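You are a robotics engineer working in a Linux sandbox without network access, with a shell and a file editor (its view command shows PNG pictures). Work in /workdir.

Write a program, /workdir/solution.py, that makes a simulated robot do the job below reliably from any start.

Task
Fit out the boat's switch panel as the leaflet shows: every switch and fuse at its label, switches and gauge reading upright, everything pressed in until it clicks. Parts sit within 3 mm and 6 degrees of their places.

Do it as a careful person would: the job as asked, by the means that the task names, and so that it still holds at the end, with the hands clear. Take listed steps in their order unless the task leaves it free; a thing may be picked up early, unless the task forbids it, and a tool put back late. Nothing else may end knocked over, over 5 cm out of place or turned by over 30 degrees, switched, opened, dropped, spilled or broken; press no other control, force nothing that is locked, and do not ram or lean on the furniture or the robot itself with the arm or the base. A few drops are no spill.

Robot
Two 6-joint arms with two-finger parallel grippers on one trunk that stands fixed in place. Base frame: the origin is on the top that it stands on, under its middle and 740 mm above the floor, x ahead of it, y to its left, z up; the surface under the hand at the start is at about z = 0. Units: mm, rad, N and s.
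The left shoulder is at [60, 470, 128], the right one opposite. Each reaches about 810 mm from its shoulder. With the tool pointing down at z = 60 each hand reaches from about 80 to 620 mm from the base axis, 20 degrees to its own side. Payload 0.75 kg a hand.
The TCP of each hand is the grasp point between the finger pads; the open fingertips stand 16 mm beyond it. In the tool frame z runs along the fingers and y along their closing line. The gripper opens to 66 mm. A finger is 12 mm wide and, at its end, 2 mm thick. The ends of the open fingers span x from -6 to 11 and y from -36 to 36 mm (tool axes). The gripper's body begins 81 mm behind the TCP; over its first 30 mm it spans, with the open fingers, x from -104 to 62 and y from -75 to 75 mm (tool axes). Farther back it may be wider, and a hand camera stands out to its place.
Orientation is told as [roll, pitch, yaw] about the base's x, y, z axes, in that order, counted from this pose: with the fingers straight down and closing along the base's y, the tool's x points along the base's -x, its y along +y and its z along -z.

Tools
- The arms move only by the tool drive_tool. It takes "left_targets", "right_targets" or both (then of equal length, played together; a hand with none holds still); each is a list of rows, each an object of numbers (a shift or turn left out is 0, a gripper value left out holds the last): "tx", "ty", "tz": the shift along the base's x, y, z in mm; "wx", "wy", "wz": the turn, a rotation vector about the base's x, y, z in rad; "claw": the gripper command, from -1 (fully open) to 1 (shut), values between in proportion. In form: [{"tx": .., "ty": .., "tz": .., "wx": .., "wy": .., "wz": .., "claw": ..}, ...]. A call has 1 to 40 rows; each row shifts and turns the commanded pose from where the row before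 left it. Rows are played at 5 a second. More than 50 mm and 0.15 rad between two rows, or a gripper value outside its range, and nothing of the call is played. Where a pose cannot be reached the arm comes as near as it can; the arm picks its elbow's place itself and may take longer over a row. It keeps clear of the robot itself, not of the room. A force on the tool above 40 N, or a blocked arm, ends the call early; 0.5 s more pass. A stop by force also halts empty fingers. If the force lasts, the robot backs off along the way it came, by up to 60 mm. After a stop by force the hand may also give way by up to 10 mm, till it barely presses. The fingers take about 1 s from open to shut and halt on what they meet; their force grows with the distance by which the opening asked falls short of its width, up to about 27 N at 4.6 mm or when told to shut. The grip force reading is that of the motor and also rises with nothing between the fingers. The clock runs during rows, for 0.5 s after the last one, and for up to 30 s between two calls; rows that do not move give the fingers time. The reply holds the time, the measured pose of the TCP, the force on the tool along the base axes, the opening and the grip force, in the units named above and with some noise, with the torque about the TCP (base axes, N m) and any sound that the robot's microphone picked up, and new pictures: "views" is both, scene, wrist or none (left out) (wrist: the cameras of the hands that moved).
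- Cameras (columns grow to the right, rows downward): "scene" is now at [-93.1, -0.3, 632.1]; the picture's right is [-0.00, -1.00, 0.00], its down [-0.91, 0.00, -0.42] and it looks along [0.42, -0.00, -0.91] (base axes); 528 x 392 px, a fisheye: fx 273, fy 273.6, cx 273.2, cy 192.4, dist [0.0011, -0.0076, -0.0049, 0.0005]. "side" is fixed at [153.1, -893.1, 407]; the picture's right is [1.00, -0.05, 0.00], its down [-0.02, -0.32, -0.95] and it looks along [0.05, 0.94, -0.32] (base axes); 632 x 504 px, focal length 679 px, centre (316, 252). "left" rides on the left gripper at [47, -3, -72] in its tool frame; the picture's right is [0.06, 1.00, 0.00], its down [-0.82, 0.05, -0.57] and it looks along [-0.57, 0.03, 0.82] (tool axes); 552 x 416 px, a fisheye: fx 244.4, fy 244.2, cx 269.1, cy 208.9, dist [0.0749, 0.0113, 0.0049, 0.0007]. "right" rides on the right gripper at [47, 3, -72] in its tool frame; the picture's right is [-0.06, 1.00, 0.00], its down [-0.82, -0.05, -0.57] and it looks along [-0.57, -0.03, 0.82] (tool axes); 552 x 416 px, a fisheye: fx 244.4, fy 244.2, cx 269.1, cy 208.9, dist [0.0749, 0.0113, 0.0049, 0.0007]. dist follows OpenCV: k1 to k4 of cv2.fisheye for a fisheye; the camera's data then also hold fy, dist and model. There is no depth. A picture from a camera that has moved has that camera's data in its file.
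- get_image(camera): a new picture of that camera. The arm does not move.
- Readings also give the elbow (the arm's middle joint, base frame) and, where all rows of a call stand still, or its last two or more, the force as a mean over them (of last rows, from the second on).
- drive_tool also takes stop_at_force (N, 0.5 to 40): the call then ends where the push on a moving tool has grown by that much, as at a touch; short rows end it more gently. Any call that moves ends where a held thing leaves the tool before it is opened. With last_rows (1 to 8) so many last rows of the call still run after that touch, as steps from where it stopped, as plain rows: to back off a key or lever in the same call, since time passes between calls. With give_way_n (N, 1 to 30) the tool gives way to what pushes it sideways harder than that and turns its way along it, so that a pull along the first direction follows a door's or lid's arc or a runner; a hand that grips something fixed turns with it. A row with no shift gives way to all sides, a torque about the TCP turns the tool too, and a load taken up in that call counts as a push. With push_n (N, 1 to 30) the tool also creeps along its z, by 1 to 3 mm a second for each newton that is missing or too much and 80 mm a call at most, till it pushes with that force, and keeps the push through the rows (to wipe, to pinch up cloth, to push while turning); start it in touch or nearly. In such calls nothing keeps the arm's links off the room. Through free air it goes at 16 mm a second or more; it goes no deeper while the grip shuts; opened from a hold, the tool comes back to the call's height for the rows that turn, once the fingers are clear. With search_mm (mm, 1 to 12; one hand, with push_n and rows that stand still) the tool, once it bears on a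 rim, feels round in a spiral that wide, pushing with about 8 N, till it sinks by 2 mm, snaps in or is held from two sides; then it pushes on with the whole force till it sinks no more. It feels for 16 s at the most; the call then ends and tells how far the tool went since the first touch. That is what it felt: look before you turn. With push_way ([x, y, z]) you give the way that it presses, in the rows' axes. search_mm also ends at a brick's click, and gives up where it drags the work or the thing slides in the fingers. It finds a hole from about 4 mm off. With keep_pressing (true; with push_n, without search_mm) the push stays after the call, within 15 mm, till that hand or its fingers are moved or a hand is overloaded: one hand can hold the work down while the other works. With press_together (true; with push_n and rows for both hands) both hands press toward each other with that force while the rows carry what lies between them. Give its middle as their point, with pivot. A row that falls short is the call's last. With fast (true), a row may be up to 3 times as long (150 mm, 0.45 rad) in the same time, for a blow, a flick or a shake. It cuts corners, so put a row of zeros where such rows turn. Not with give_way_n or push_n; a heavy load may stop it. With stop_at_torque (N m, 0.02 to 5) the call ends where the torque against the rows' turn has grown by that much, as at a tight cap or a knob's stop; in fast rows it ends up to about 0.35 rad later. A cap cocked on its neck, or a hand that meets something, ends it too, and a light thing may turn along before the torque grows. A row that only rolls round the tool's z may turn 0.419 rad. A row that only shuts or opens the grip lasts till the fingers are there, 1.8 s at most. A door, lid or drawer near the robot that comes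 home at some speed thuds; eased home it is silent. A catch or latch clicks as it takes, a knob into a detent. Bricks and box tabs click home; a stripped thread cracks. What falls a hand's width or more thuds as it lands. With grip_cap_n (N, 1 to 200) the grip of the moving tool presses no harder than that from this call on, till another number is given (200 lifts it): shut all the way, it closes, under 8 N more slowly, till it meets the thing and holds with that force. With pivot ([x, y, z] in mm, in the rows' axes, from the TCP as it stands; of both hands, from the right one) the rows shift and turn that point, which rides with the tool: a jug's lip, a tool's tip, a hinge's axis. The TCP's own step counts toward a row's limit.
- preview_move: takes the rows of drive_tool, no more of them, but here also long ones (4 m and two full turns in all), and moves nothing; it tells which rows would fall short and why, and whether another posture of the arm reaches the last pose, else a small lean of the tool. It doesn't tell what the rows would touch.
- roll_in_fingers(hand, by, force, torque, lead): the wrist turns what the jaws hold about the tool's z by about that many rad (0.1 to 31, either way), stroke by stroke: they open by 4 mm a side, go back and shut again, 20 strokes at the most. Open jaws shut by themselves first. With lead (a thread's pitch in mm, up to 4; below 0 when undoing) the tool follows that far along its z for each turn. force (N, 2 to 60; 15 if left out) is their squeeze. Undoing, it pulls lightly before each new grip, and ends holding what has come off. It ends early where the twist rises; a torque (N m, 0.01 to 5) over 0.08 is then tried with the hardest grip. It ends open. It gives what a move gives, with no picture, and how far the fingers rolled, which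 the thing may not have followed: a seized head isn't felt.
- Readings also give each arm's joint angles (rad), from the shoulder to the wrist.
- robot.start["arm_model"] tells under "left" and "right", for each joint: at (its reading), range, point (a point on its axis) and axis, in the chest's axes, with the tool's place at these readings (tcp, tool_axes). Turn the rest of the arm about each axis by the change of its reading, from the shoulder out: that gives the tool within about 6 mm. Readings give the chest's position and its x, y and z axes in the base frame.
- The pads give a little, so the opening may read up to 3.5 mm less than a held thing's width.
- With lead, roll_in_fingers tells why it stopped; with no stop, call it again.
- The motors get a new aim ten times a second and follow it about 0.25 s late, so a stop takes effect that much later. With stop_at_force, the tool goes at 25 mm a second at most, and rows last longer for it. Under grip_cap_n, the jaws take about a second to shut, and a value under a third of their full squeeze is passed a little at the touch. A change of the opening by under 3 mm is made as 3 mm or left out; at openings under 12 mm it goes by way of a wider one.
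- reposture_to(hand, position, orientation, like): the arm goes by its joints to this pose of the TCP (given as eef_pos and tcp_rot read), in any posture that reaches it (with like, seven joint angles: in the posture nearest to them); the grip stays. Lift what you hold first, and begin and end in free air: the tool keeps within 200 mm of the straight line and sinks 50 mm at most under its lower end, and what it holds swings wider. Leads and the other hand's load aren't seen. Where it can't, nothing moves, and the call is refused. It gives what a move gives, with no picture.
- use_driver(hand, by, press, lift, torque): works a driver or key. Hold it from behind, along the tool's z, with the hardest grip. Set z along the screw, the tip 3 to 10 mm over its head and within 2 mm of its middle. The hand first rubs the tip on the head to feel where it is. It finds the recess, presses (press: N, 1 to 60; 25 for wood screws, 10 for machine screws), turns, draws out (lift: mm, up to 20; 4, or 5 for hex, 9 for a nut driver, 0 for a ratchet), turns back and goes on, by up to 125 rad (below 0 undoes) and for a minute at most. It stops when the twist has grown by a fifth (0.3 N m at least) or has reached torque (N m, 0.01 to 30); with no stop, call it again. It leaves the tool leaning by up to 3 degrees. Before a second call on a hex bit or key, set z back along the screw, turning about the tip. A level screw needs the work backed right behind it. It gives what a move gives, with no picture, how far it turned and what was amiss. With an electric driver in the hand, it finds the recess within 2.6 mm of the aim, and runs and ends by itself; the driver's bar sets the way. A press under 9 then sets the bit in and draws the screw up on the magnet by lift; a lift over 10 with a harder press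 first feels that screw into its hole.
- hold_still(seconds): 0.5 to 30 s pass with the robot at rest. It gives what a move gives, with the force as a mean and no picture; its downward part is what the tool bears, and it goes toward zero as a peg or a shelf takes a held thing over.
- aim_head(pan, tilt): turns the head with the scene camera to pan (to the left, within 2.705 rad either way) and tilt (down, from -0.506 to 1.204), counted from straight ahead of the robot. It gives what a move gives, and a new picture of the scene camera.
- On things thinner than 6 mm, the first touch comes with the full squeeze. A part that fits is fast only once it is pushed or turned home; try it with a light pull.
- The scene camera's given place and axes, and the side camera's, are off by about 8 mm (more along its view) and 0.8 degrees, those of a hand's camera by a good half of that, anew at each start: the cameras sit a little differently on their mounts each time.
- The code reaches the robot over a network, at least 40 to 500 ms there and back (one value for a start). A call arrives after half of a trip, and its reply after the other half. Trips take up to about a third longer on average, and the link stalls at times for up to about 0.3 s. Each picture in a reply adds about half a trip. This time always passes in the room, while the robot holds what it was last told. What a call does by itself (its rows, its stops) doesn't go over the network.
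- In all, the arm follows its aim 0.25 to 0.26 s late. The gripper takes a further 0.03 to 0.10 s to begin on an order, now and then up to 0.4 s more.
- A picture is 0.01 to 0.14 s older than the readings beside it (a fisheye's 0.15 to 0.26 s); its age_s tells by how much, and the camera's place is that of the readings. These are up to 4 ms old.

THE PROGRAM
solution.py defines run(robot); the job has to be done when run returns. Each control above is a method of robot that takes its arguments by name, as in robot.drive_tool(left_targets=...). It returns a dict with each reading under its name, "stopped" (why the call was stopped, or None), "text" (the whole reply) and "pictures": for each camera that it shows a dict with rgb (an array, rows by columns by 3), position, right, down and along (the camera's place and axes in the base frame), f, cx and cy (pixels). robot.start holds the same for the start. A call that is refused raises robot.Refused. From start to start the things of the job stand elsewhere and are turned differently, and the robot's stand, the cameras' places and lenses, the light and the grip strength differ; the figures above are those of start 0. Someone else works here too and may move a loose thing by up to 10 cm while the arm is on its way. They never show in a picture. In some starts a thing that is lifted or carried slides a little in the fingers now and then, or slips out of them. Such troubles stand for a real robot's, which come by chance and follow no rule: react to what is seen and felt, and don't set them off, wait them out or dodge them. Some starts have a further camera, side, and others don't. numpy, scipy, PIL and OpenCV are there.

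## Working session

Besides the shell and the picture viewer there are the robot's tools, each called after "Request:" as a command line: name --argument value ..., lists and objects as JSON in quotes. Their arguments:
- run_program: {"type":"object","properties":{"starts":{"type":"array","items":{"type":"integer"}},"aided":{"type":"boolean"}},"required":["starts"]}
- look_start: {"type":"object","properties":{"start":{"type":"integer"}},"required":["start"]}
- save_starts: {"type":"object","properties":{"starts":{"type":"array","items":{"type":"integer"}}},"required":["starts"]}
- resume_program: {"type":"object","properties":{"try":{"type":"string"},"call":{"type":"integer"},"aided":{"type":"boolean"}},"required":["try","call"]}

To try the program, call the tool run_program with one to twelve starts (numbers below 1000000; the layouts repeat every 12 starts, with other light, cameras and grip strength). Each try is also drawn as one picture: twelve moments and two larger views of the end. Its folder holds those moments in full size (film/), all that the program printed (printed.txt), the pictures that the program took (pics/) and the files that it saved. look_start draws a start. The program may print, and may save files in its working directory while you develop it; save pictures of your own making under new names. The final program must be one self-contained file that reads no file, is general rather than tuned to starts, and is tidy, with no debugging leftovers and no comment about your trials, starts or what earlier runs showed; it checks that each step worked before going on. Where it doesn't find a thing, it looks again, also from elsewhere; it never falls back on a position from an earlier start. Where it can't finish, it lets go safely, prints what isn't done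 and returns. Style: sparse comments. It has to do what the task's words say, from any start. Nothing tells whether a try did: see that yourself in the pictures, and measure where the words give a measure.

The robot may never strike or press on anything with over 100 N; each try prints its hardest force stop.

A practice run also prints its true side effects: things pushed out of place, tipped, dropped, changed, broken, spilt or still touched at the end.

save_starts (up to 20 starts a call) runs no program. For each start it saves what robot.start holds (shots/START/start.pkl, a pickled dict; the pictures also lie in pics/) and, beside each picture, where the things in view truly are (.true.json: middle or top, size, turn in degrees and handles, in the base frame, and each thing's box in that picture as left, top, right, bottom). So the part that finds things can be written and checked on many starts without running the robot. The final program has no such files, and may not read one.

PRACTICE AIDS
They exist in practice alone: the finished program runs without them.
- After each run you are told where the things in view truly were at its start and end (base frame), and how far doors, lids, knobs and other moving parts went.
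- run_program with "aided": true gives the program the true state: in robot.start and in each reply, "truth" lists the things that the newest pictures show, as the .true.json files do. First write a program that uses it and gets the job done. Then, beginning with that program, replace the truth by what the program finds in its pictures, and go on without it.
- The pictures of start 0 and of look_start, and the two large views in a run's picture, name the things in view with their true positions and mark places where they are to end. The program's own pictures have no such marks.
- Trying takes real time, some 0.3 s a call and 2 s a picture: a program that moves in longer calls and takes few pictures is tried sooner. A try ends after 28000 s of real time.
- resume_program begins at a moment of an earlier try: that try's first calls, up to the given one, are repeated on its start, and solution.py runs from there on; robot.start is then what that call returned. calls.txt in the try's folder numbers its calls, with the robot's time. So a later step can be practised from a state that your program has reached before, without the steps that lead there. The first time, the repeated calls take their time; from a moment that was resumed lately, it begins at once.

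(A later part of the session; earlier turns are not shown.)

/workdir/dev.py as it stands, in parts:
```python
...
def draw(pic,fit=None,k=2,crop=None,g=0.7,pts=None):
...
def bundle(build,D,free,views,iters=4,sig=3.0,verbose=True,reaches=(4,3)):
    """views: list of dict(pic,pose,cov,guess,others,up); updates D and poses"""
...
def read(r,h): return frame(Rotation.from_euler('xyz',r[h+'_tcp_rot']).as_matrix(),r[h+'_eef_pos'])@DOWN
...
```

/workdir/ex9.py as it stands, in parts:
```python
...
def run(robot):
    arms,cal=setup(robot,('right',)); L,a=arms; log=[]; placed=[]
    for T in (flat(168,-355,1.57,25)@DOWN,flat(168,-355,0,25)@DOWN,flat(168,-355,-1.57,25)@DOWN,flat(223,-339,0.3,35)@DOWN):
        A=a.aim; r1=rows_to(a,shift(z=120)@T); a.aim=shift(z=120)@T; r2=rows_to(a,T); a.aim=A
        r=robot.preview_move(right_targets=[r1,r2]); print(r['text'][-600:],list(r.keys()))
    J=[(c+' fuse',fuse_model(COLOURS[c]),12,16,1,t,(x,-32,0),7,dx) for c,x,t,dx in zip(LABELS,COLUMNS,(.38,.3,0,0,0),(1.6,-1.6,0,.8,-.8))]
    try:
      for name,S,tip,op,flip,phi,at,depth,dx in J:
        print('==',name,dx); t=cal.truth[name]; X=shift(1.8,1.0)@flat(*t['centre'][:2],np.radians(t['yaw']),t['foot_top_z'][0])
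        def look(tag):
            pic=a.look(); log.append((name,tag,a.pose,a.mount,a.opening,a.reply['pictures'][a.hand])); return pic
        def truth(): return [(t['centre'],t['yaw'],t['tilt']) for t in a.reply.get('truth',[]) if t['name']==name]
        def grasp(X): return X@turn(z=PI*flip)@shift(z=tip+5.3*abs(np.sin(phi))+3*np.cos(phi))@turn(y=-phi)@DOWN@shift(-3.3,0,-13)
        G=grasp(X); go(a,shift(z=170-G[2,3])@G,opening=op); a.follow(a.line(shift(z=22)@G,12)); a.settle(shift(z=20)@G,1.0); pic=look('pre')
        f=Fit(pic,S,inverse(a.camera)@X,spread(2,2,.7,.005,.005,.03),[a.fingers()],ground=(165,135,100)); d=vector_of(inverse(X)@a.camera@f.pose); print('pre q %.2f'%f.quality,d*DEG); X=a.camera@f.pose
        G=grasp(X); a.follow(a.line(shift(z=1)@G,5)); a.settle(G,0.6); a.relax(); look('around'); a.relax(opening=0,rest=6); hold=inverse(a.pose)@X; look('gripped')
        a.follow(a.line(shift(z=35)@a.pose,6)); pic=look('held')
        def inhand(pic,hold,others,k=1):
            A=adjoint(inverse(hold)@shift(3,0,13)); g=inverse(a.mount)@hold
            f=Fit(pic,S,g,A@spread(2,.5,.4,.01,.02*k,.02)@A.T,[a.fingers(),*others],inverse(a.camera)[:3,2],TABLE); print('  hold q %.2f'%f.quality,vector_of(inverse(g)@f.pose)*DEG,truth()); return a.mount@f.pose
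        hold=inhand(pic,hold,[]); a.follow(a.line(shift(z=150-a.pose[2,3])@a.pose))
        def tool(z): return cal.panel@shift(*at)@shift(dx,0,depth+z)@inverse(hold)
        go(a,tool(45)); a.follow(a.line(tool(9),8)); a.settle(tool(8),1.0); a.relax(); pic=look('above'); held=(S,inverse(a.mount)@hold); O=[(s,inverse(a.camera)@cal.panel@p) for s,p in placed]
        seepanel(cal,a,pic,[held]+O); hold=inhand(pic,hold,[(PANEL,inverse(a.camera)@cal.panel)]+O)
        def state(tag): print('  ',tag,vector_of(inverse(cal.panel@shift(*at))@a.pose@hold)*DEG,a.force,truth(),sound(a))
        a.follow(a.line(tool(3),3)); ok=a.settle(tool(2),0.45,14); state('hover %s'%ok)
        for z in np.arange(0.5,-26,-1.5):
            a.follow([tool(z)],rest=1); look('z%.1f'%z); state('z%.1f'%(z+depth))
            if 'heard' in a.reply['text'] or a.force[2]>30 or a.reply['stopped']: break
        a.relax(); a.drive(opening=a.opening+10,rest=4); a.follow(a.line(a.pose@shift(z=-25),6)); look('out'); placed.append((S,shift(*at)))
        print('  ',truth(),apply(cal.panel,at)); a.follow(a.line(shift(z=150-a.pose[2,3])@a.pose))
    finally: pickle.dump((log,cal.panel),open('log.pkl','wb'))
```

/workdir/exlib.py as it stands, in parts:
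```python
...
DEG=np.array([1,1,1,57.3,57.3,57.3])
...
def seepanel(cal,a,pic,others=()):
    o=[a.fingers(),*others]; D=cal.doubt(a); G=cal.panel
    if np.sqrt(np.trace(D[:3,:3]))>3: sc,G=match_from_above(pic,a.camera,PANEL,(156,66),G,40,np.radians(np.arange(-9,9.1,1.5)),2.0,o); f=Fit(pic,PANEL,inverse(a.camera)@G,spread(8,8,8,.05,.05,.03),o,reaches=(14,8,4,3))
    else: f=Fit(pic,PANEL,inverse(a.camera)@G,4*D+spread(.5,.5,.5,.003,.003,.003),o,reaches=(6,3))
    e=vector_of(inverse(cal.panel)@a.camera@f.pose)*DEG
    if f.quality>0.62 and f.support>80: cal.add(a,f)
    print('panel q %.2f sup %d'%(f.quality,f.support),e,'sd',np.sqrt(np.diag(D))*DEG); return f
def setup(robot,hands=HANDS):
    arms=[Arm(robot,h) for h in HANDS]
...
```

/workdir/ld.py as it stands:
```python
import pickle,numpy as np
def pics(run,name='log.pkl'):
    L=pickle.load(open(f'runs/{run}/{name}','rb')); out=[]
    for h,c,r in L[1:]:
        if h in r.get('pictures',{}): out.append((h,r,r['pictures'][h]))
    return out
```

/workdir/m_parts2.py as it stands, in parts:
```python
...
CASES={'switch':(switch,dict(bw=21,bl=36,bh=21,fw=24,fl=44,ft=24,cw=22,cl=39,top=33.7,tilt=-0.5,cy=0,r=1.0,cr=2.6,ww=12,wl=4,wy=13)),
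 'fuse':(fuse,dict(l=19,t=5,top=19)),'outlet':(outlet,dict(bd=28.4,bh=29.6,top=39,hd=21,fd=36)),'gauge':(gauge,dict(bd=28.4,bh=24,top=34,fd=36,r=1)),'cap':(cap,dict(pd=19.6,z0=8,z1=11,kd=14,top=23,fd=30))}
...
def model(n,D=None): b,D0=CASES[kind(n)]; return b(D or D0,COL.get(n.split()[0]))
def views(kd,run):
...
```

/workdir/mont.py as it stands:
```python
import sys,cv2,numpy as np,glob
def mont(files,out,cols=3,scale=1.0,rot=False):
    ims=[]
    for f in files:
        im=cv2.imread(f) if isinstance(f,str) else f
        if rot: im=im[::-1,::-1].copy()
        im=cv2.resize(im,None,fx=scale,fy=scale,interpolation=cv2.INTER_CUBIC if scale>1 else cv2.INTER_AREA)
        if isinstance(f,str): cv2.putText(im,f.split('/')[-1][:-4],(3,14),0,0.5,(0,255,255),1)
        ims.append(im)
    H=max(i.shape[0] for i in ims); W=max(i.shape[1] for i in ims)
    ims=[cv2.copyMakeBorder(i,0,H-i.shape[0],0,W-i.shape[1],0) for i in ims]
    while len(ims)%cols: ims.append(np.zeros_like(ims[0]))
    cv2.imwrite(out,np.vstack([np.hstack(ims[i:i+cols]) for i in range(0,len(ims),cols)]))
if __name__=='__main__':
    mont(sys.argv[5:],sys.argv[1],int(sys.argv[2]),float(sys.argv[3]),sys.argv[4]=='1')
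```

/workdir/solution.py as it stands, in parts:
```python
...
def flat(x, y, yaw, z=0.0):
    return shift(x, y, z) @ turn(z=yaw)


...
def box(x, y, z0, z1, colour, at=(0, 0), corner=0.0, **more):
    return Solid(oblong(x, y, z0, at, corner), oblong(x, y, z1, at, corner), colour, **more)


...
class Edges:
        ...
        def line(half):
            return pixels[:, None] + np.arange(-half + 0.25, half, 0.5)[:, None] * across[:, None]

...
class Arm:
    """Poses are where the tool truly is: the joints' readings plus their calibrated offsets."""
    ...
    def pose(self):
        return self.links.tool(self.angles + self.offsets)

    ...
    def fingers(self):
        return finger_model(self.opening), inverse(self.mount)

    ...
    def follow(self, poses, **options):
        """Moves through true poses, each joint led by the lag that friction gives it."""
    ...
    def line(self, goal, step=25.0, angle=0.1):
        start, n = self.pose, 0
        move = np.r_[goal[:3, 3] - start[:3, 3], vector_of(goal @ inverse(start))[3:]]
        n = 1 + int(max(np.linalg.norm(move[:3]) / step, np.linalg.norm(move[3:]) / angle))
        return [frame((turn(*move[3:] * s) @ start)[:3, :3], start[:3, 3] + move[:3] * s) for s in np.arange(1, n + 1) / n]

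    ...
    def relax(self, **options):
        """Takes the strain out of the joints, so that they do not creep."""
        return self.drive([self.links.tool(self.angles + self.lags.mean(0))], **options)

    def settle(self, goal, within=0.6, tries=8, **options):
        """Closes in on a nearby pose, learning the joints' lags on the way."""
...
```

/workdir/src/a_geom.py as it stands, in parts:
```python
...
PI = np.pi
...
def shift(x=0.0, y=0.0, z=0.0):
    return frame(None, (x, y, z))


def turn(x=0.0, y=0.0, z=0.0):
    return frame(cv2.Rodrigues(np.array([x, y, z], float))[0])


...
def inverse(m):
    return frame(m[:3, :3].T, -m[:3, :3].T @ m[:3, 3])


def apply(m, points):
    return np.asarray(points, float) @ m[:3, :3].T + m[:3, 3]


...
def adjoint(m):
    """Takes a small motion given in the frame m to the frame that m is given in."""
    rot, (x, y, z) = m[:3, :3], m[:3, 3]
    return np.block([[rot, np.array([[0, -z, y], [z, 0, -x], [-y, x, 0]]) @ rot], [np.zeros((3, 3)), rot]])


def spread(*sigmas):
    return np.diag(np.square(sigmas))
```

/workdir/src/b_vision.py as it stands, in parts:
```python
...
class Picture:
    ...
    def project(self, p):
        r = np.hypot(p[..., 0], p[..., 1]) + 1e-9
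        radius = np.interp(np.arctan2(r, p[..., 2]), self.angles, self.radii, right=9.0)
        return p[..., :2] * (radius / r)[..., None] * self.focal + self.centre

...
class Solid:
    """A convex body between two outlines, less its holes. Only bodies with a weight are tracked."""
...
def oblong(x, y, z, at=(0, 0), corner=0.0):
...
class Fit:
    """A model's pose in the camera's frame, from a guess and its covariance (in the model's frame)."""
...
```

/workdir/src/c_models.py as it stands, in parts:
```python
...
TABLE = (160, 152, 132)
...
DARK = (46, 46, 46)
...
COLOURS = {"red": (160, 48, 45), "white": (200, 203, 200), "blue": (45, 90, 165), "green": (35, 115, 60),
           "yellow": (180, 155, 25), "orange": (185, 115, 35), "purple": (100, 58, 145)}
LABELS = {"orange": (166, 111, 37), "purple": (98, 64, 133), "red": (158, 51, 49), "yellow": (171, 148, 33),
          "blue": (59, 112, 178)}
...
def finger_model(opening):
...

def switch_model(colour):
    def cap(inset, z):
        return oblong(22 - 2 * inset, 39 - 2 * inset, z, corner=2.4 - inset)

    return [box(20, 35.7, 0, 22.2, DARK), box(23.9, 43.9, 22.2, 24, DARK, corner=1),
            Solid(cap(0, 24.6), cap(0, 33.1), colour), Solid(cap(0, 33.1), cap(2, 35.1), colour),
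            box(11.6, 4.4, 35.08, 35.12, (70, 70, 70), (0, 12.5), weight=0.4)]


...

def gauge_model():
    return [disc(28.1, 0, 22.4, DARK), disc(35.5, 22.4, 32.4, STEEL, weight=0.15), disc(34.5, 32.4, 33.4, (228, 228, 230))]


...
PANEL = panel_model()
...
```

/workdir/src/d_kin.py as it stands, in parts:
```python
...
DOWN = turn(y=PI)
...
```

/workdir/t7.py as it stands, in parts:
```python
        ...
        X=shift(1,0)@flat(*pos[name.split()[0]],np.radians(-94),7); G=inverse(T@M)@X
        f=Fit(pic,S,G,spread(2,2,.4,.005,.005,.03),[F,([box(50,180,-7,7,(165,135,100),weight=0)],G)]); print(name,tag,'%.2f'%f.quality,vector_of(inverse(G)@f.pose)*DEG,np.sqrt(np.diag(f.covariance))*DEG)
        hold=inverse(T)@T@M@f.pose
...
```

View /workdir/v/a.png

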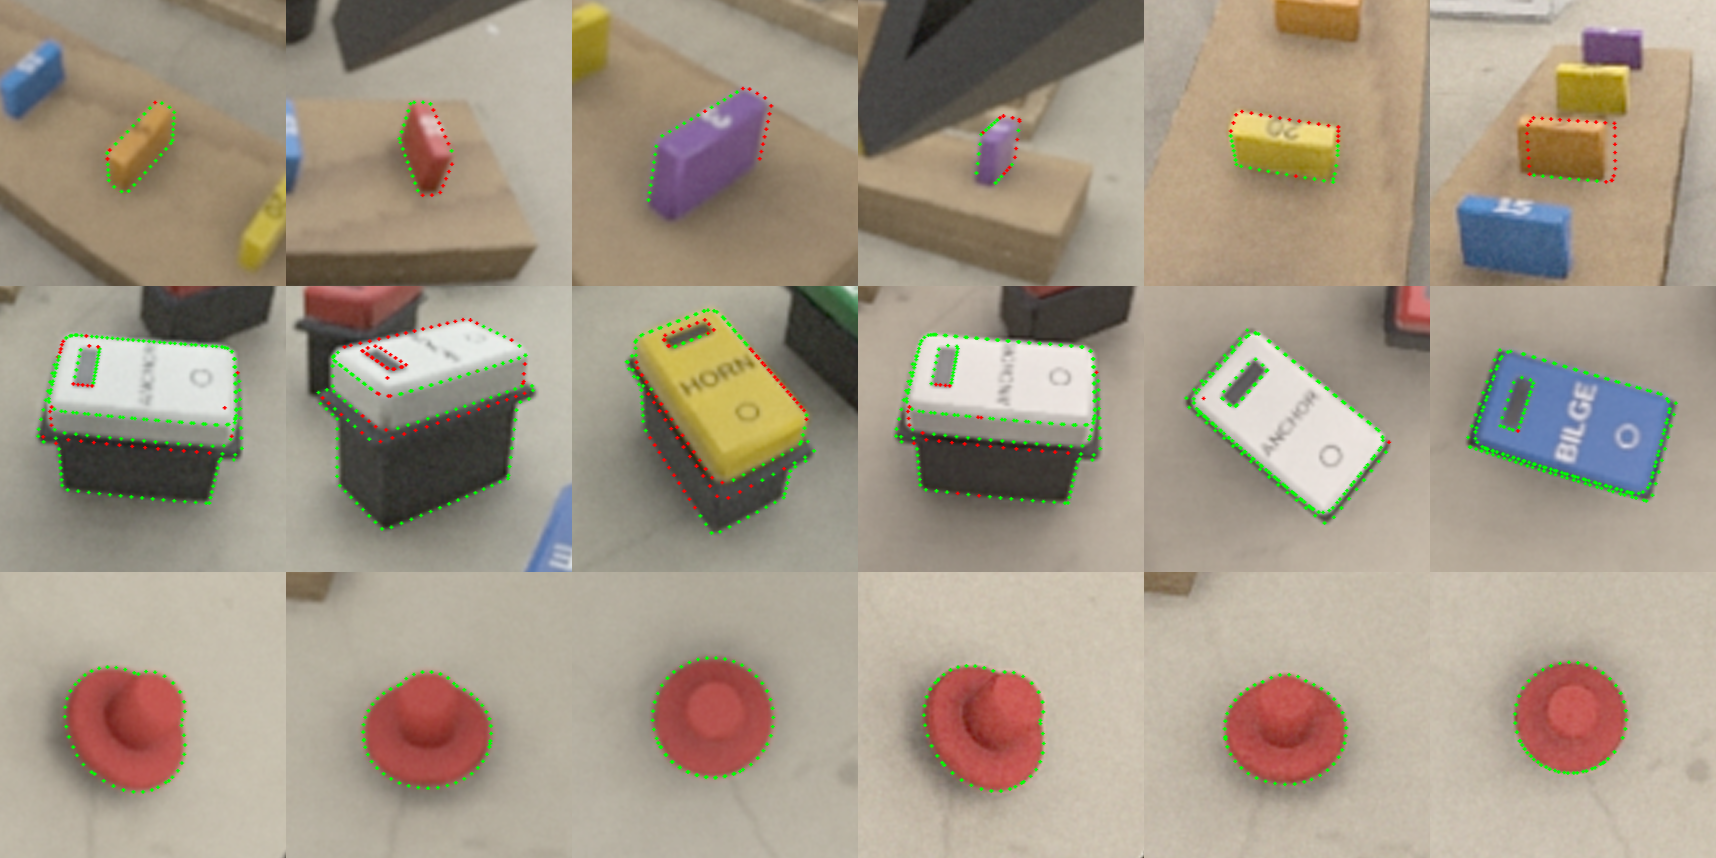

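```bash
cd /workdir && export OMP_NUM_THREADS=1 && cat > t8.py <<'E'
from dev import *
import m_parts2 as mp
def fuse(D,c):
    o=lambda i,z:oblong(D['l']-2*i,D['t']-2*i,z,corner=max(D['r']-i,0.1))
    return [Solid(o(0,D['z0']),o(0,D['top']-D['b']),c),Solid(o(0,D['top']-D['b']),o(D['b'],D['top']),c)]
D=dict(l=19,t=5.1,r=1,b=.7,top=19,z0=7)
mp.CASES['fuse']=(fuse,D)
V=mp.views('fuse','013_start0')+mp.views('fuse','013_start12')
for v in V:
    v['cov']=spread(1.5,1.5,.25,.004,.004,.02); v['fit']=f=Fit(v['pic'],mp.model(v['name'][1]),v['guess'],v['cov'],v['others'],v['up'],v['ground']); v['pose']=f.pose; v['c']=v['name'][1].split()[0]
V=[v for v in V if v['fit'].quality>.5]
H=[]
for run in ('016_start0','015_start0'):
  log,P=pickle.load(open(f'runs/{run}/log.pkl','rb'))
  for name,tag,T,M,w,d in log:
    if 'fuse' not in name or tag not in('held','above'): continue
    c=name.split()[0]; phi={'orange':.38}.get(c,0); hold=inverse(turn(z=PI)@shift(z=12+5.3*abs(np.sin(phi))+3*np.cos(phi))@turn(y=-phi)@DOWN@shift(-3.3,0,-13))@shift(2*(run<'016' and 0 or run>'016'))
    G=inverse(M)@hold; A=adjoint(inverse(hold)@shift(3,0,13)); O=[(PANEL,inverse(T@M)@P)] if tag=='above' else []
    v=dict(pic=Picture(d),c=c,guess=G,cov=A@spread(2,.5,.3,.01,.02,.02)@A.T,others=[(finger_model(w),inverse(M)),*O],up=inverse(T@M)[:3,2],ground=TABLE)
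    v['pose']=Fit(v['pic'],fuse(D,COLOURS[c]),G,v['cov'],v['others'],v['up'],TABLE).pose; H.append(v)
for nm,W in (('table',V),('hand',H)):
  for c in LABELS:
    U=[v for v in W if v['c']==c]
    if U: E=dict(D); print(nm,c,len(U),end=' '); bundle(lambda d:fuse(d,COLOURS[c]),E,['l','t','r','b','top'],U,3,0.5,False,(3,)); print(' '.join(f'{k}={x:.2f}' for k,x in E.items()),np.mean([v['fit'].quality for v in U]).round(2))
mont([draw(v['pic'],v['fit'],5,(*v['pic'].project(apply(v['pose'],(0,0,12))),32)) for v in H],'v/a.png',4,0.9)
E
python t8.py
```

```text
table orange 15 l=19.44 t=5.92 r=1.95 b=1.59 top=19.11 z0=7.00 0.83
table purple 16 l=19.30 t=5.38 r=1.74 b=0.83 top=18.93 z0=7.00 0.85
table red 6 l=19.60 t=5.75 r=1.69 b=0.87 top=18.77 z0=7.00 0.75
table yellow 18 l=19.07 t=5.26 r=1.49 b=0.94 top=18.90 z0=7.00 0.74
table blue 15 l=19.14 t=5.55 r=1.71 b=1.06 top=19.27 z0=7.00 0.87
hand orange 4 l=19.01 t=5.18 r=1.55 b=0.76 top=19.08 z0=7.00 0.68
hand red 2 l=19.38 t=4.84 r=1.18 b=1.02 top=18.68 z0=7.00 0.6
hand blue 2 l=19.36 t=5.03 r=1.11 b=0.86 top=18.84 z0=7.00 0.69
```

```bash
cd /workdir && python - <<'E'
s=open('src/c_models.py').read()
old=s[s.index("def switch_model"):s.index("def gauge_model")]
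new='''def rounded(x, y, z0, z1, corner, bevel, colour):
    return [box(x, y, z0, z1 - bevel, colour, corner=corner),
            Solid(oblong(x, y, z1 - bevel, corner=corner), oblong(x - 2 * bevel, y - 2 * bevel, z1, corner=corner - bevel), colour)]


def switch_model(colour):
    return [box(20, 35.6, 0, 22.3, DARK), box(23.9, 43.9, 22.3, 24, DARK, corner=1), *rounded(22.2, 39, 24.6, 35.4, 2.8, 2.4, colour),
            box(11.4, 4.2, 35.38, 35.42, (70, 70, 70), (0, 12.6), weight=0.4)]


def fuse_model(colour):
    return rounded(19.2, 5.2, 7, 19, 1.4, 0.9, colour) + [box(5.2, 0.8, 0, 7, (130, 128, 124), (x, 0), weight=0) for x in (-4.7, 4.7)]


'''
open('src/c_models.py','w').write(s.replace(old,new))
s=open('ex9.py').read()
a=s.index("    for T in (flat(168"); b=s.index("    J=[")
s=s[:a]+s[b:]
s=s.replace("shift(1.8,1.0)@","shift(1.5,0)@").replace("[a.fingers()],ground=(165,135,100))","[a.fingers(),([box(50,180,-7,7,(165,135,100),weight=0)],inverse(a.camera)@X)])").replace("spread(2,2,.7,","spread(2,2,.4,").replace("(1.6,-1.6,0,.8,-.8)","(0,-.7,0,.7,1.4)").replace("; look('around')","").replace("; look('gripped')","")
open('ex9.py','w').write(s)
s=open('exlib.py').read()
s=s.replace("    print('panel q","    if cal.views[5:] or 0: print('panel q").replace("np.sqrt(np.diag(D))*DEG); return f","np.sqrt(np.diag(D))*DEG)\n    return f")
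open('exlib.py','w').write(s)
E
cat src/[a-e]_*.py exlib.py ex9.py > solution.py
```

```text
(no output)
```

Request:
run_program --starts '[0]' --aided true

```text
start 0: the program ran to its end; ended at 496 s after 343 calls; force stops 0; side effects: none; picture: runs/017_start0/film.png
truly, at the start (base frame, mm): red rocker switch middle [89.0, 114.0, 18.0], turned -53.0 degrees; white rocker switch middle [100.0, 169.0, 18.0], turned -85.0 degrees; blue rocker switch middle [118.0, 238.0, 18.0], turned -56.0 degrees; green rocker switch middle [321.0, 84.0, 18.0], turned -105.0 degrees; yellow rocker switch middle [329.0, 135.0, 18.0], turned -108.0 degrees; orange fuse middle [214.0, -266.0, 17.0], turned -94.0 degrees; purple fuse middle [281.0, -271.0, 17.0], turned -94.0 degrees; red fuse middle [146.0, -262.0, 17.0], turned -94.0 degrees; yellow fuse middle [248.0, -269.0, 17.0], turned -94.0 degrees; blue fuse middle [180.0, -264.0, 17.0], turned -94.0 degrees; volt gauge middle [164.0, -344.0, 17.0], turned -104.0 degrees; power outlet middle [223.0, -339.0, 20.0], turned -101.0 degrees; rubber dust cap middle [336.0, -349.0, 12.0], turned -66.0 degrees; switch panel leaflet middle [488.0, -34.0, 133.0], turned -96.0 degrees; fuse stand middle [214.0, -266.0, 7.0], turned -4.0 degrees
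truly, at the end (base frame, mm): red rocker switch middle [89.0, 114.0, 18.0], turned -53.0 degrees; white rocker switch middle [100.0, 169.0, 18.0], turned -85.0 degrees; blue rocker switch middle [118.0, 238.0, 18.0], turned -56.0 degrees; green rocker switch middle [321.0, 84.0, 18.0], turned -105.0 degrees; yellow rocker switch middle [329.0, 135.0, 18.0], turned -108.0 degrees; orange fuse middle [183.0, 73.0, 62.0], turned -90.0 degrees; purple fuse middle [183.0, 32.0, 63.0], turned -91.0 degrees; red fuse middle [183.0, -11.0, 62.0], turned -90.0 degrees; yellow fuse middle [183.0, -53.0, 61.0], turned -91.0 degrees; blue fuse middle [183.0, -96.0, 61.0], turned -92.0 degrees; volt gauge middle [164.0, -344.0, 17.0], turned -104.0 degrees; power outlet middle [223.0, -339.0, 20.0], turned -101.0 degrees; rubber dust cap middle [336.0, -349.0, 12.0], turned -66.0 degrees; fuse stand middle [213.0, -267.0, 7.0], turned -4.0 degrees; switch panel leaflet middle [488.0, -34.0, 133.0], turned -96.0 degrees
.0, 1)] 
   z-12.0 [-0.45  0.65  3.4   0.33  0.95 -0.  ] [-1.51 -6.29 26.28] [([183.0, -53.0, 61.0], -91.0, 1)] 
   z-13.5 [-0.68  0.65  3.    0.33  1.   -0.  ] [-2.02 -7.62 27.18] [([183.0, -53.0, 61.0], -91.0, 1)] 
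   z-15.0 [-1.    0.5   1.9   0.47  1.22  0.13] [-0.72 -4.55 29.28] [([183.0, -53.0, 61.0], -91.0, 2)] 
   z-16.5 [-1.14  0.64  1.55  0.14  1.37  0.13] [-2.57 -7.24 30.35] [([183.0, -53.0, 61.0], -91.0, 2)] 
   [([183.0, -53.0, 61.0], -91.0, 2)] [186.63 -54.77  48.01]
== blue fuse 1.4
pre q 0.88 [ 1.49  0.41 -0.05 -0.01  0.01  0.86]
  hold q 0.71 [-0.11  0.07 -0.1   0.11  0.1   0.86] [([180.0, -264.0, 54.0], -93.0, 1)]
panel q 0.78 sup 408 [-0.21  0.14  0.03 -0.    0.15 -0.12] sd [0.1  0.1  0.1  0.06 0.05 0.03]
  hold q 0.70 [ 0.25  0.13  0.08 -0.02  0.03  0.93] [([183.0, -98.0, 73.0], -91.0, 1)]
   hover False [0.96 0.13 9.12 0.11 0.12 0.01] [3.  5.7 0.4] [([184.0, -97.0, 67.0], -92.0, 0)] 
   z7.5 [1.21 0.02 7.31 0.12 0.23 0.02] [1.28 3.75 5.8 ] [([183.0, -97.0, 65.0], -92.0, 0)] 
   z6.0 [1.21 0.02 7.11 0.12 0.23 0.02] [-1.1  -2.82  3.43] [([183.0, -97.0, 65.0], -92.0, 0)] 
   z4.5 [1.16 0.01 6.52 0.1  0.12 0.02] [-2.5  -6.14  5.61] [([183.0, -97.0, 64.0], -92.0, 0)] 
   z3.0 [ 0.57 -0.06  5.31  0.18  0.28  0.15] [-0.01  2.3  12.57] [([183.0, -96.0, 63.0], -92.0, 0)] 
   z1.5 [ 0.52 -0.07  5.2   0.19  0.4   0.04] [-2.41 -3.64 11.25] [([183.0, -96.0, 63.0], -92.0, 0)] 
   z0.0 [ 0.42 -0.07  4.9   0.19  0.4   0.04] [-1.26 -1.32 14.79] [([183.0, -96.0, 63.0], -92.0, 0)] 
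   z-1.5 [ 0.16 -0.17  4.6   0.2   0.51  0.04] [-1.04 -1.26 16.63] [([183.0, -96.0, 62.0], -92.0, 0)] 
   z-3.0 [-0.31  0.06  3.48  0.08  0.47  0.16] [-0.36  1.44 17.82] [([183.0, -95.0, 61.0], -92.0, 0)] 
   z-4.5 [-0.43  0.12  3.38  0.22  0.68  0.17] [-1.31  0.01 20.65] [([183.0, -95.0, 61.0], -92.0, 1)] 
   z-6.0 [-0.47  0.22  3.27  0.25  0.97  0.06] [-1.14  0.24 22.67] [([183.0, -95.0, 61.0], -92.0, 1)] 
   z-7.5 [-0.47  0.22  3.27  0.25  0.97  0.06] [-2.82 -4.63 23.63] [([183.0, -96.0, 61.0], -92.0, 1)] 
   z-9.0 [-0.48  0.02  2.96  0.28  1.19  0.19] [-1.78 -1.72 28.02] [([183.0, -96.0, 61.0], -92.0, 1)] 
   z-10.5 [-0.48  0.12  2.86  0.28  1.19  0.07] [-3.38 -7.51 26.59] [([183.0, -96.0, 61.0], -92.0, 1)] 
   z-12.0 [-0.54  0.21  2.16  0.29  1.31  0.08] [-3.95 -7.78 29.78] [([183.0, -96.0, 61.0], -92.0, 2)] 
   z-13.5 [-0.74  0.21  1.65  0.29  1.31  0.08] [-4.04 -8.66 30.74] [([183.0, -96.0, 61.0], -92.0, 2)] 
   [([183.0, -96.0, 61.0], -92.0, 2)] [186.6  -96.74  48.  ]
```

```bash
cd /workdir && cat runs/017_start0/printed.txt | tr -s ' ' | cut -c1-150 | head -100
```

```text
[ 0.39 0.37 -0.3 -1.63 -0.21 -5.06]
== orange fuse 0
pre q 0.72 [ 0.93 0.5 -0.05 0.02 -0. 0.91]
 hold q 0.70 [-0.02 -0.19 -0.05 -0.12 0.13 -0.37] [([213.0, -267.0, 51.0], -93.0, 1)]
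panel q 0.80 sup 439 [-0.3 -0.62 -0.21 -0.13 -0.07 -0.04] sd [0.22 0.65 0.32 0.1 0.06 0.05]
 hold q 0.56 [ 0.3 0.06 -0.1 -0.06 0.14 0.22] [([183.0, 71.0, 70.0], -89.0, 0)]
 hover True [ 0.19 -0.2 8.83 0.16 0.13 -0.03] [0.4 0.9 3.3] [([182.0, 72.0, 67.0], -90.0, 0)] 
 z7.5 [ 1.14 0.29 6.62 0.11 -0.33 -0.04] [ -4.48 -15.08 0.68] [([183.0, 71.0, 64.0], -90.0, 1)] 
 z6.0 [ 0.85 0.23 5.81 0. -0.31 -0.11] [-2.3 -7.59 5.89] [([183.0, 71.0, 64.0], -90.0, 1)] 
 z4.5 [ 0.65 0.23 5.61 0. -0.31 -0.11] [-2.68 -9.67 6.05] [([183.0, 72.0, 63.0], -90.0, 1)] 
 z3.0 [-0.71 0.3 4.99 -0.18 -0. -0.25] [ 0.04 -2.37 9.19] [([183.0, 72.0, 62.0], -90.0, 1)] 
 z1.5 [-1.13 0.44 4.2 -0.05 0.21 -0.16] [ 1.83 1.6 12.72] [([183.0, 73.0, 62.0], -90.0, 1)] 
 z0.0 [-1.16 0.44 4.1 -0.05 0.27 -0.16] [ 0.55 -1.7 13.49] [([183.0, 73.0, 62.0], -90.0, 1)] 
 z-1.5 [-1.16 0.49 4.11 0.06 0.26 -0.09] [-1.48 -6.97 13.57] [([183.0, 73.0, 62.0], -90.0, 1)] 
 z-3.0 [-1.26 0.44 4. -0.05 0.27 -0.16] [-0.28 -5.79 14.89] [([183.0, 73.0, 62.0], -90.0, 1)] 
 z-4.5 [-1.42 0.43 3.9 -0.04 0.38 -0.15] [-0.05 -4.39 18.07] [([183.0, 73.0, 62.0], -90.0, 1)] 
 z-6.0 [-1.48 0.42 3.81 -0.01 0.67 -0.25] [ 0.16 -4.08 18.37] [([183.0, 73.0, 62.0], -90.0, 1)] 
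 z-7.5 [-1.54 0.45 3.85 0.27 0.76 -0.24] [-0.41 -6.83 20.01] [([183.0, 73.0, 62.0], -90.0, 1)] 
 z-9.0 [-1.54 0.42 3.84 0.21 0.76 -0.22] [ -1.68 -10.02 20.86] [([183.0, 73.0, 62.0], -90.0, 1)] 
 z-10.5 [-1.54 0.47 3.73 0.11 0.78 -0.35] [ -2.65 -11.83 23.39] [([183.0, 73.0, 62.0], -90.0, 1)] 
 z-12.0 [-1.71 0.26 3.74 0.12 0.89 -0.4 ] [ -2.57 -12.45 23.94] [([183.0, 73.0, 62.0], -90.0, 1)] 
 z-13.5 [-1.84 0.26 3.64 0.13 0.95 -0.4 ] [ -2.93 -13.21 24.54] [([183.0, 73.0, 62.0], -90.0, 1)] 
 z-15.0 [-2.2 0.25 3.34 0.14 1.06 -0.39] [ -3.9 -15.91 25.46] [([183.0, 73.0, 62.0], -90.0, 2)] 
 z-16.5 [-2.95 0.43 2.55 0.17 1.35 -0.44] [ -2.58 -11.49 25.61] [([183.0, 73.0, 62.0], -90.0, 2)] 
 z-18.0 [-3.53 0.46 1.85 0.1 1.7 -0.49] [ -2.91 -11.27 26.4 ] [([183.0, 73.0, 62.0], -90.0, 2)] 
 [([183.0, 73.0, 62.0], -90.0, 2)] [186.6 70.91 48.02]
== purple fuse -0.7
pre q 0.80 [ 1.71 0.66 -0.08 0.01 0.01 1.02]
 hold q 0.81 [-0.12 0.05 -0.07 0.06 -0.17 0.12] [([280.0, -272.0, 53.0], -93.0, 1)]
panel q 0.78 sup 472 [-0.4 -0.02 -0.05 -0.2 0.03 0. ] sd [0.14 0.17 0.18 0.07 0.06 0.04]
 hold q 0.66 [-0.22 0.1 0.15 0.05 0.17 0.17] [([183.0, 30.0, 71.0], -91.0, 0)]
 hover True [-0.72 0.13 8.79 0.07 -0.1 -0.04] [ 2.9 8.5 -2.2] [([183.0, 31.0, 66.0], -91.0, 0)] 
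 z7.5 [-2.88 -0.86 8.78 -0.18 0.62 -0.03] [2.16 9.23 0.71] [([182.0, 33.0, 66.0], -91.0, 0)] 
 z6.0 [-1.06 -0.11 6.58 -0.12 0.21 -0.01] [-2.69 -7.67 1.92] [([183.0, 31.0, 64.0], -91.0, 0)] 
 z4.5 [-1.27 0. 6.41 0.1 0.19 -0.19] [-0.2 -1.79 10.31] [([183.0, 31.0, 64.0], -91.0, 0)] 
 z3.0 [-1.27 0. 6.41 0.1 0.19 -0.19] [ -2.97 -11.05 8.95] [([183.0, 31.0, 64.0], -91.0, 0)] 
 z1.5 [-1.27 0.05 6.39 -0.01 0.2 -0.21] [-2.41 -9.28 13.45] [([183.0, 31.0, 64.0], -91.0, 0)] 
 z0.0 [-1.3 0.15 6.4 -0.01 0.26 -0.21] [ 0.18 -1.57 16.73] [([183.0, 31.0, 63.0], -91.0, 1)] 
 z-1.5 [-1.36 0.25 6.3 0.01 0.38 -0.32] [-0.2 -2.64 17.48] [([183.0, 31.0, 63.0], -91.0, 1)] 
 z-3.0 [-1.32 0.24 6.31 0.02 0.49 -0.32] [-0.15 -3.45 18.33] [([183.0, 31.0, 63.0], -91.0, 1)] 
 z-4.5 [-1.48 0.24 6.32 0.03 0.6 -0.31] [-1.38 -8.65 20.16] [([183.0, 31.0, 63.0], -91.0, 1)] 
 z-6.0 [-1.48 0.34 6.21 0.03 0.6 -0.31] [-0.6 -8.17 21.34] [([183.0, 31.0, 63.0], -91.0, 1)] 
 z-7.5 [-2.1 0.13 6.12 0.06 0.83 -0.3 ] [-1.32 -9.75 22.77] [([183.0, 31.0, 64.0], -91.0, 2)] 
 z-9.0 [-3.03 0.21 5.84 0.11 1.28 -0.17] [-1.51 -7.98 24.43] [([183.0, 32.0, 64.0], -91.0, 5)] 
 z-10.5 [-3.39 0.2 5.64 0.12 1.4 -0.17] [-1.48 -9.37 24.96] [([183.0, 32.0, 64.0], -91.0, 6)] 
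 z-12.0 [-3.78 0.19 5.35 0.14 1.57 -0.16] [ -1.31 -10.34 24.92] [([183.0, 32.0, 64.0], -91.0, 7)] 
 z-13.5 [-4.57 0.17 4.16 0.15 1.74 -0.15] [-0.91 -6.39 25.59] [([183.0, 32.0, 63.0], -91.0, 8)] 
 z-15.0 [-4.6 0.13 4.17 0.27 1.79 -0.18] [-1.14 -7.68 26.9 ] [([183.0, 32.0, 63.0], -91.0, 8)] 
 z-16.5 [-4.73 0.12 3.97 0.28 1.85 -0.18] [-1.81 -9.76 28.43] [([183.0, 32.0, 63.0], -91.0, 8)] 
 z-18.0 [-4.99 0.11 3.78 0.29 1.96 -0.06] [ -3.14 -12.79 28.85] [([183.0, 32.0, 63.0], -91.0, 8)] 
 [([183.0, 32.0, 63.0], -91.0, 8)] [186.61 29. 48.02]
== red fuse 0
pre q 0.67 [ 0.82 0.34 -0.08 0.01 0.01 0.6 ]
 hold q 0.84 [-0.23 -0.13 -0.13 0.05 0.08 0.07] [([145.0, -262.0, 53.0], -93.0, 0)]
panel q 0.83 sup 521 [-0.32 0.18 0.02 -0.2 0.01 0.04] sd [0.14 0.12 0.17 0.07 0.06 0.04]
 hold q 0.67 [ 0.16 0.17 0.11 -0.08 0.11 0.29] [([183.0, -12.0, 72.0], -90.0, 1)]
 hover True [ 0.24 0.07 8.53 -0.08 -0.01 0.04] [-2.6 -7.6 -3.8] [([183.0, -12.0, 67.0], -90.0, 0)] 
 z7.5 [-0.38 0.15 7.24 0.11 0.21 0.17] [1.85 5.89 5.22] [([183.0, -12.0, 65.0], -90.0, 0)] 
 z6.0 [-0.38 0.15 7.14 0.11 0.21 0.17] [-3.22 -9.7 1.5 ] [([183.0, -12.0, 65.0], -90.0, 0)] 
 z4.5 [-0.52 0.33 6.74 0.1 0.1 -0.18] [-0.31 -0.62 6.17] [([183.0, -12.0, 65.0], -90.0, 0)] 
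 z3.0 [-0.12 0.26 6.24 0.09 0.09 0.34] [0.85 4.04 8.95] [([183.0, -12.0, 64.0], -90.0, 0)] 
 z1.5 [-0.12 0.24 5.94 0.1 0.1 -0. ] [ 0.48 1.84 10.53] [([183.0, -12.0, 64.0], -90.0, 0)] 
 z0.0 [-0.48 0.23 5.43 0.1 0.21 0.01] [ 0.88 2.36 13.56] [([183.0, -12.0, 63.0], -90.0, 0)] 
 z-1.5 [-0.68 0.23 5.13 0.1 0.21 0.01] [ 0.61 1.56 14.92] [([183.0, -11.0, 63.0], -90.0, 0)] 
 z-3.0 [-0.89 0.23 4.32 0.12 0.44 0.08] [ 0.81 4.22 16.07] [([183.0, -11.0, 62.0], -90.0, 0)] 
 z-4.5 [-0.86 0.29 4.24 0.23 0.37 0.07] [ 1.07 4.44 17.1 ] [([183.0, -11.0, 62.0], -90.0, 0)] 
 z-6.0 [-0.92 0.29 4.13 0.24 0.49 0.08] [ 0.17 2.7 17.96] [([183.0, -11.0, 62.0], -90.0, 0)] 
 z-7.5 [-0.92 0.29 4.03 0.24 0.49 0.08] [ 0.37 2.62 20.98] [([183.0, -11.0, 62.0], -90.0, 0)] 
 z-9.0 [-0.98 0.39 3.93 0.25 0.6 0.08] [ 0.43 1.25 21.77] [([183.0, -11.0, 62.0], -90.0, 0)] 
 z-10.5 [-1.31 0.28 3.42 0.26 0.66 -0.03] [ 0.14 1.06 24.08] [([183.0, -11.0, 62.0], -90.0, 1)] 
 z-12.0 [-1.37 0.28 3.32 0.27 0.77 -0.02] [-0.37 -0.99 25.84] [([183.0, -11.0, 62.0], -90.0, 1)] 
 z-13.5 [-1.37 0.28 3.22 0.27 0.77 -0.02] [-0.51 -1.48 26.84] [([183.0, -11.0, 62.0], -90.0, 1)] 
 z-15.0 [-1.53 0.28 2.91 0.28 0.89 -0.02] [-0.94 -1.93 28.05] [([183.0, -11.0, 62.0], -90.0, 1)] 
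 z-16.5 [-1.52 0.53 2.72 0.4 1.05 -0.01] [-0.66 -0.64 29.19] [([183.0, -11.0, 62.0], -90.0, 0)] 
 z-18.0 [-2.03 0.43 1.61 0.42 1.28 0. ] [-0.85 -2.15 30.6 ] [([183.0, -11.0, 62.0], -90.0, 0)] 
 [([183.0, -11.0, 62.0], -90.0, 0)] [186.65 -12.82 48.02]
== yellow fuse 0.7
pre q 0.71 [ 1.32 0.06 -0.01 -0.05 0.01 1.46]
 hold q 0.60 [ 0.29 -0.07 -0.09 0.04 0.02 0.82] [([247.0, -268.0, 55.0], -92.0, 1)]
panel q 0.86 sup 531 [-0.14 -0.04 0.31 -0.13 0.01 -0. ] sd [0.11 0.1 0.11 0.06 0.05 0.03]
 hold q 0.59 [ 0.28 0.47 0.06 -0. 0.13 0.62] [([184.0, -55.0, 72.0], -91.0, 0)]
 hover True [ 0.51 0.16 8.33 0.01 0.06 -0.11] [ 4.7 16.3 -1. ] [([183.0, -54.0, 66.0], -91.0, 0)] 
 z7.5 [ 0.71 -0.02 8.13 0.01 0.05 0.18] [2.52 8.79 3.23] [([183.0, -54.0, 65.0], -91.0, 0)] 
 z6.0 [ 0.97 0.16 6.65 0.24 0.1 -0.1 ] [2.16 6.87 7.17] [([183.0, -54.0, 64.0], -91.0, 0)] 
 z4.5 [0.94 0.27 6.65 0.25 0.15 0.02] [-1.24 -2.24 4.31] [([183.0, -54.0, 64.0], -91.0, 0)] 
 z3.0 [0.82 0.22 6.23 0.14 0.22 0.08] [ 0.1 3.92 10.1 ] [([183.0, -54.0, 64.0], -91.0, 0)] 
 z1.5 [0.31 0.31 5.42 0.16 0.44 0.09] [ 0.24 3.5 12.17] [([183.0, -54.0, 63.0], -91.0, 0)] 
 z0.0 [0.3 0.31 5.42 0.16 0.45 0.03] [-1.38 -2.69 10.68] [([183.0, -54.0, 63.0], -91.0, 0)] 
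 z-1.5 [0.3 0.31 5.32 0.16 0.45 0.03] [-1.17 -1.43 12.79] [([183.0, -54.0, 63.0], -91.0, 0)] 
 z-3.0 [ 0.05 0.2 4.81 0.17 0.56 -0.08] [-0.65 -1.95 14.24] [([183.0, -54.0, 62.0], -91.0, 0)] 
 z-4.5 [-0.08 0.29 4.01 0.18 0.62 -0.07] [-0.17 -0.27 17.41] [([183.0, -53.0, 61.0], -91.0, 1)] 
 z-6.0 [-0.04 0.4 3.9 0.19 0.73 -0.01] [-0.88 -1.44 19.86] [([183.0, -53.0, 61.0], -91.0, 1)] 
 z-7.5 [-0.04 0.45 3.91 0.31 0.72 -0.01] [ 0.14 -0.76 21.48] [([183.0, -53.0, 61.0], -91.0, 1)] 
 z-9.0 [-0.1 0.56 3.91 0.32 0.83 -0.01] [-1.32 -5.95 24.01] [([183.0, -53.0, 61.0], -91.0, 1)] 
 z-10.5 [-0.1 0.55 3.71 0.32 0.83 -0.01] [-1.61 -6.01 25.51] [([183.0, -53.0, 61.0], -91.0, 1)] 
 z-12.0 [-0.45 0.65 3.4 0.33 0.95 -0. ] [-1.51 -6.29 26.28] [([183.0, -53.0, 61.0], -91.0, 1)] 
 z-13.5 [-0.68 0.65 3. 0.33 1. -0. ] [-2.02 -7.62 27.18] [([183.0, -53.0, 61.0], -91.0, 1)] 
 z-15.0 [-1. 0.5 1.9 0.47 1.22 0.13] [-0.72 -4.55 29.28] [([183.0, -53.0, 61.0], -91.0, 2)] 
 z-16.5 [-1.14 0.64 1.55 0.14 1.37 0.13] [-2.57 -7.24 30.35] [([183.0, -53.0, 61.0], -91.0, 2)] 
 [([183.0, -53.0, 61.0], -91.0, 2)] [186.63 -54.77 48.01]
```

```bash
cd /workdir; grep -c . runs/017_start0/calls.txt; sed -n 40,44p runs/017_start0/calls.txt | cut -c1-250; grep -i -n "heard\|snap\|click" runs/017_start0/calls.txt | cut -c1-200 | head; ls runs/017_start0
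```

```text
343
40 92.6 s drive_tool
41 93.9 s drive_tool
42 94.9 s drive_tool
43 96.2 s drive_tool
44 97.2 s drive_tool
calls.txt
film
film.png
log.pkl
pics
printed.txt
solution.py
```

```bash
cd /workdir && cat >> exlib.py <<'E'
STATES=[]; HEARD=[]
_note=Arm.note
def note(self,reply):
    _note(self,reply)
    if hasattr(self,'aim'): STATES.append((self.hand,self.aim,self.reading,self.force,np.array(reply[self.hand+'_torque']),np.array(reply[self.hand+'_joint angles'])))
    if 'heard' in reply['text']: HEARD.append(reply['text'][reply['text'].index('heard'):][:60]); print('   ***',HEARD[-1],[k for k in reply if 'hear' in k])
Arm.note=note
E
python - <<'E'
s=open('/workdir/ex9.py').read()
s=s.replace("(0,-.7,0,.7,1.4))]","(0,0,0.2,0,0.2))][2:]")
s=s.replace("""a.follow([tool(z)],rest=1); look('z%.1f'%z); state('z%.1f'%(z+depth))
            if 'heard' in a.reply['text'] or a.force[2]>30 or a.reply['stopped']: break""","""a.follow([tool(z)],rest=1)
            if 'heard' in a.reply['text'] or a.force[2]>(12 if 'red' in name else 24) or a.reply['stopped']: break
        look('in'); state('z%.1f'%(z+depth))""")
s=s.replace("""        print('  ',truth(),apply(cal.panel,at)); a.follow""","""        print('  ',truth(),apply(cal.panel,at))
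        def tipat(z): return cal.panel@shift(*at[:2],z)@turn(z=PI*1.25)@DOWN@shift(-3.8,0,-16)
        a.follow(a.line(tipat(40)),opening=0,rest=5); a.follow(a.line(tipat(28),3)); a.settle(tipat(27),0.6)
        for z in np.arange(25,-2,-2):
            a.follow([tipat(z)],rest=1); print('    tip',z,apply(inverse(cal.panel@shift(*at[:2]))@a.pose,(3.8,0,16)),a.force)
            if 'heard' in a.reply['text'] or a.force[2]>33 or a.reply['stopped']: break
        a.relax(); a.follow(a.line(a.pose@shift(z=-25),6),opening=20); look('out2'); print(truth())
        a.follow""").replace("(log,cal.panel)","(log,cal.panel,STATES,robot.start)")
open('/workdir/ex9.py','w').write(s)
E
cat src/[a-e]_*.py exlib.py ex9.py > solution.py
```

```text
(no output)
```

Request:
run_program --starts '[0]' --aided true

```text
start 0: the program ran to its end; ended at 304 s after 186 calls; force stops 0; side effects: none; picture: runs/018_start0/film.png
truly, at the start (base frame, mm): red rocker switch middle [89.0, 114.0, 18.0], turned -53.0 degrees; white rocker switch middle [100.0, 169.0, 18.0], turned -85.0 degrees; blue rocker switch middle [118.0, 238.0, 18.0], turned -56.0 degrees; green rocker switch middle [321.0, 84.0, 18.0], turned -105.0 degrees; yellow rocker switch middle [329.0, 135.0, 18.0], turned -108.0 degrees; orange fuse middle [214.0, -266.0, 17.0], turned -94.0 degrees; purple fuse middle [281.0, -271.0, 17.0], turned -94.0 degrees; red fuse middle [146.0, -262.0, 17.0], turned -94.0 degrees; yellow fuse middle [248.0, -269.0, 17.0], turned -94.0 degrees; blue fuse middle [180.0, -264.0, 17.0], turned -94.0 degrees; volt gauge middle [164.0, -344.0, 17.0], turned -104.0 degrees; power outlet middle [223.0, -339.0, 20.0], turned -101.0 degrees; rubber dust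 cap middle [336.0, -349.0, 12.0], turned -66.0 degrees; switch panel leaflet middle [488.0, -34.0, 133.0], turned -96.0 degrees; fuse stand middle [214.0, -266.0, 7.0], turned -4.0 degrees
truly, at the end (base frame, mm): red rocker switch middle [89.0, 114.0, 18.0], turned -53.0 degrees; white rocker switch middle [100.0, 169.0, 18.0], turned -85.0 degrees; blue rocker switch middle [118.0, 238.0, 18.0], turned -56.0 degrees; green rocker switch middle [321.0, 84.0, 18.0], turned -105.0 degrees; yellow rocker switch middle [329.0, 135.0, 18.0], turned -108.0 degrees; orange fuse middle [214.0, -266.0, 17.0], turned -94.0 degrees; purple fuse middle [281.0, -271.0, 17.0], turned -94.0 degrees; red fuse middle [183.0, -12.0, 62.0], turned -90.0 degrees; yellow fuse middle [183.0, -53.0, 62.0], turned -91.0 degrees; blue fuse middle [183.0, -96.0, 62.0], turned -91.0 degrees; volt gauge middle [164.0, -344.0, 17.0], turned -104.0 degrees; power outlet middle [223.0, -339.0, 20.0], turned -101.0 degrees; rubber dust cap middle [336.0, -349.0, 12.0], turned -66.0 degrees; fuse stand middle [214.0, -266.0, 7.0], turned -4.0 degrees; switch panel leaflet middle [488.0, -34.0, 133.0], turned -96.0 degrees
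 26.6]
    tip 5 [-4.53  1.88 23.79] [ 1.2  2.3 30.5]
    tip 3 [-4.48  2.   23.8 ] [ 0.6  2.9 31.9]
    tip 1 [-4.53  2.   23.79] [ 1.3  2.9 35.2]
[([183.0, -12.0, 62.0], -90.0, 2)]
== yellow fuse 0
pre q 0.67 [ 1.25  0.55 -0.07 -0.02  0.01  0.46]
  hold q 0.54 [ 0.08  0.02 -0.06  0.03  0.13 -0.04] [([248.0, -269.0, 52.0], -94.0, 0)]
panel q 0.86 sup 555 [-0.2   0.07 -0.05 -0.13 -0.02 -0.08] sd [0.13 0.14 0.14 0.08 0.06 0.04]
  hold q 0.64 [0.04 0.55 0.11 0.02 0.15 0.48] [([183.0, -53.0, 74.0], -90.0, 0)]
   hover True [ 0.15  0.34  8.63 -0.07  0.05 -0.16] [ 1.8  4.5 -1.1] [([183.0, -54.0, 66.0], -91.0, 1)] 
   z-9.0 [-1.06  0.36  3.89  0.11  0.84 -0.11] [-0.36 -1.59 23.77] [([183.0, -53.0, 62.0], -91.0, 1)] 
   [([183.0, -53.0, 62.0], -91.0, 1)] [186.19 -55.37  48.  ]
    tip 25 [-1.01  0.7  27.5 ] [2.8 7.9 2.6]
    tip 23 [-0.81  0.25 23.49] [0.3 1.8 4.6]
    tip 21 [-0.81  0.25 23.39] [ 1.   4.6 12.5]
    tip 19 [-0.82  0.26 23.39] [ 0.1 -0.2 11.6]
    tip 17 [-0.82  0.26 23.39] [ 0.6  1.9 15.6]
    tip 15 [-0.75  0.29 23.4 ] [ 1.3  2.4 18.3]
    tip 13 [-0.81  0.26 23.28] [ 0.3  0.9 21.1]
    tip 11 [-0.77  0.27 23.28] [ 0.7 -1.4 24. ]
    tip 9 [-0.73  0.31 23.3 ] [ 0.4 -2.9 27.4]
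    tip 7 [-0.71  0.31 23.31] [-2.2 -6.8 30.1]
    tip 5 [-0.73  0.27 23.28] [-1.4 -7.2 31.8]
    tip 3 [-0.73  0.27 23.28] [-0.8 -7.2 35.7]
[([183.0, -53.0, 62.0], -91.0, 2)]
== blue fuse 0.2
pre q 0.86 [ 1.56  0.98 -0.04 -0.03  0.01  0.53]
  hold q 0.67 [ 0.09 -0.29 -0.19  0.12  0.03 -1.04] [([180.0, -263.0, 54.0], -94.0, 0)]
panel q 0.79 sup 446 [-0.35  0.02  0.1   0.    0.1  -0.13] sd [0.12 0.11 0.11 0.07 0.05 0.03]
  hold q 0.57 [ 0.07  0.17  0.08 -0.04  0.13  0.02] [([182.0, -97.0, 71.0], -89.0, 1)]
   hover True [ 0.63 -0.    8.67 -0.04  0.15 -0.12] [ -3.8 -11.   -1.6] [([183.0, -96.0, 66.0], -89.0, 1)] 
   z-4.5 [-0.85  0.32  5.64  0.1   0.71  0.08] [ 0.33 -0.72 24.25] [([183.0, -95.0, 63.0], -89.0, 1)] 
   [([183.0, -97.0, 63.0], -89.0, 13)] [185.95 -97.39  47.99]
    tip 25 [-0.13 -0.78 25.38] [4.  9.5 2.8]
    tip 23 [-2.15 -1.81 25.05] [ 1.9 10.7 12.3]
    tip 21 [-2.05 -1.9  25.05] [-0.1  3.6 11. ]
    tip 19 [-2.49 -1.5  24.95] [ 0.1  1.8 14. ]
    tip 17 [-2.71 -1.08 24.66] [ 0.6  3.6 19. ]
    tip 15 [-2.73 -0.97 24.66] [-0.1  2.2 22.2]
    tip 13 [-3.9   0.13 23.75] [ 1.2  4.  24.9]
    tip 11 [-3.93  0.15 23.76] [ 0.4  2.9 28.4]
    tip 9 [-3.84  0.04 23.66] [ 0.2 -0.1 32.6]
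    tip 7 [-3.84  0.04 23.66] [-1.2 -1.2 33.6]
[([183.0, -96.0, 62.0], -91.0, 2)]
```

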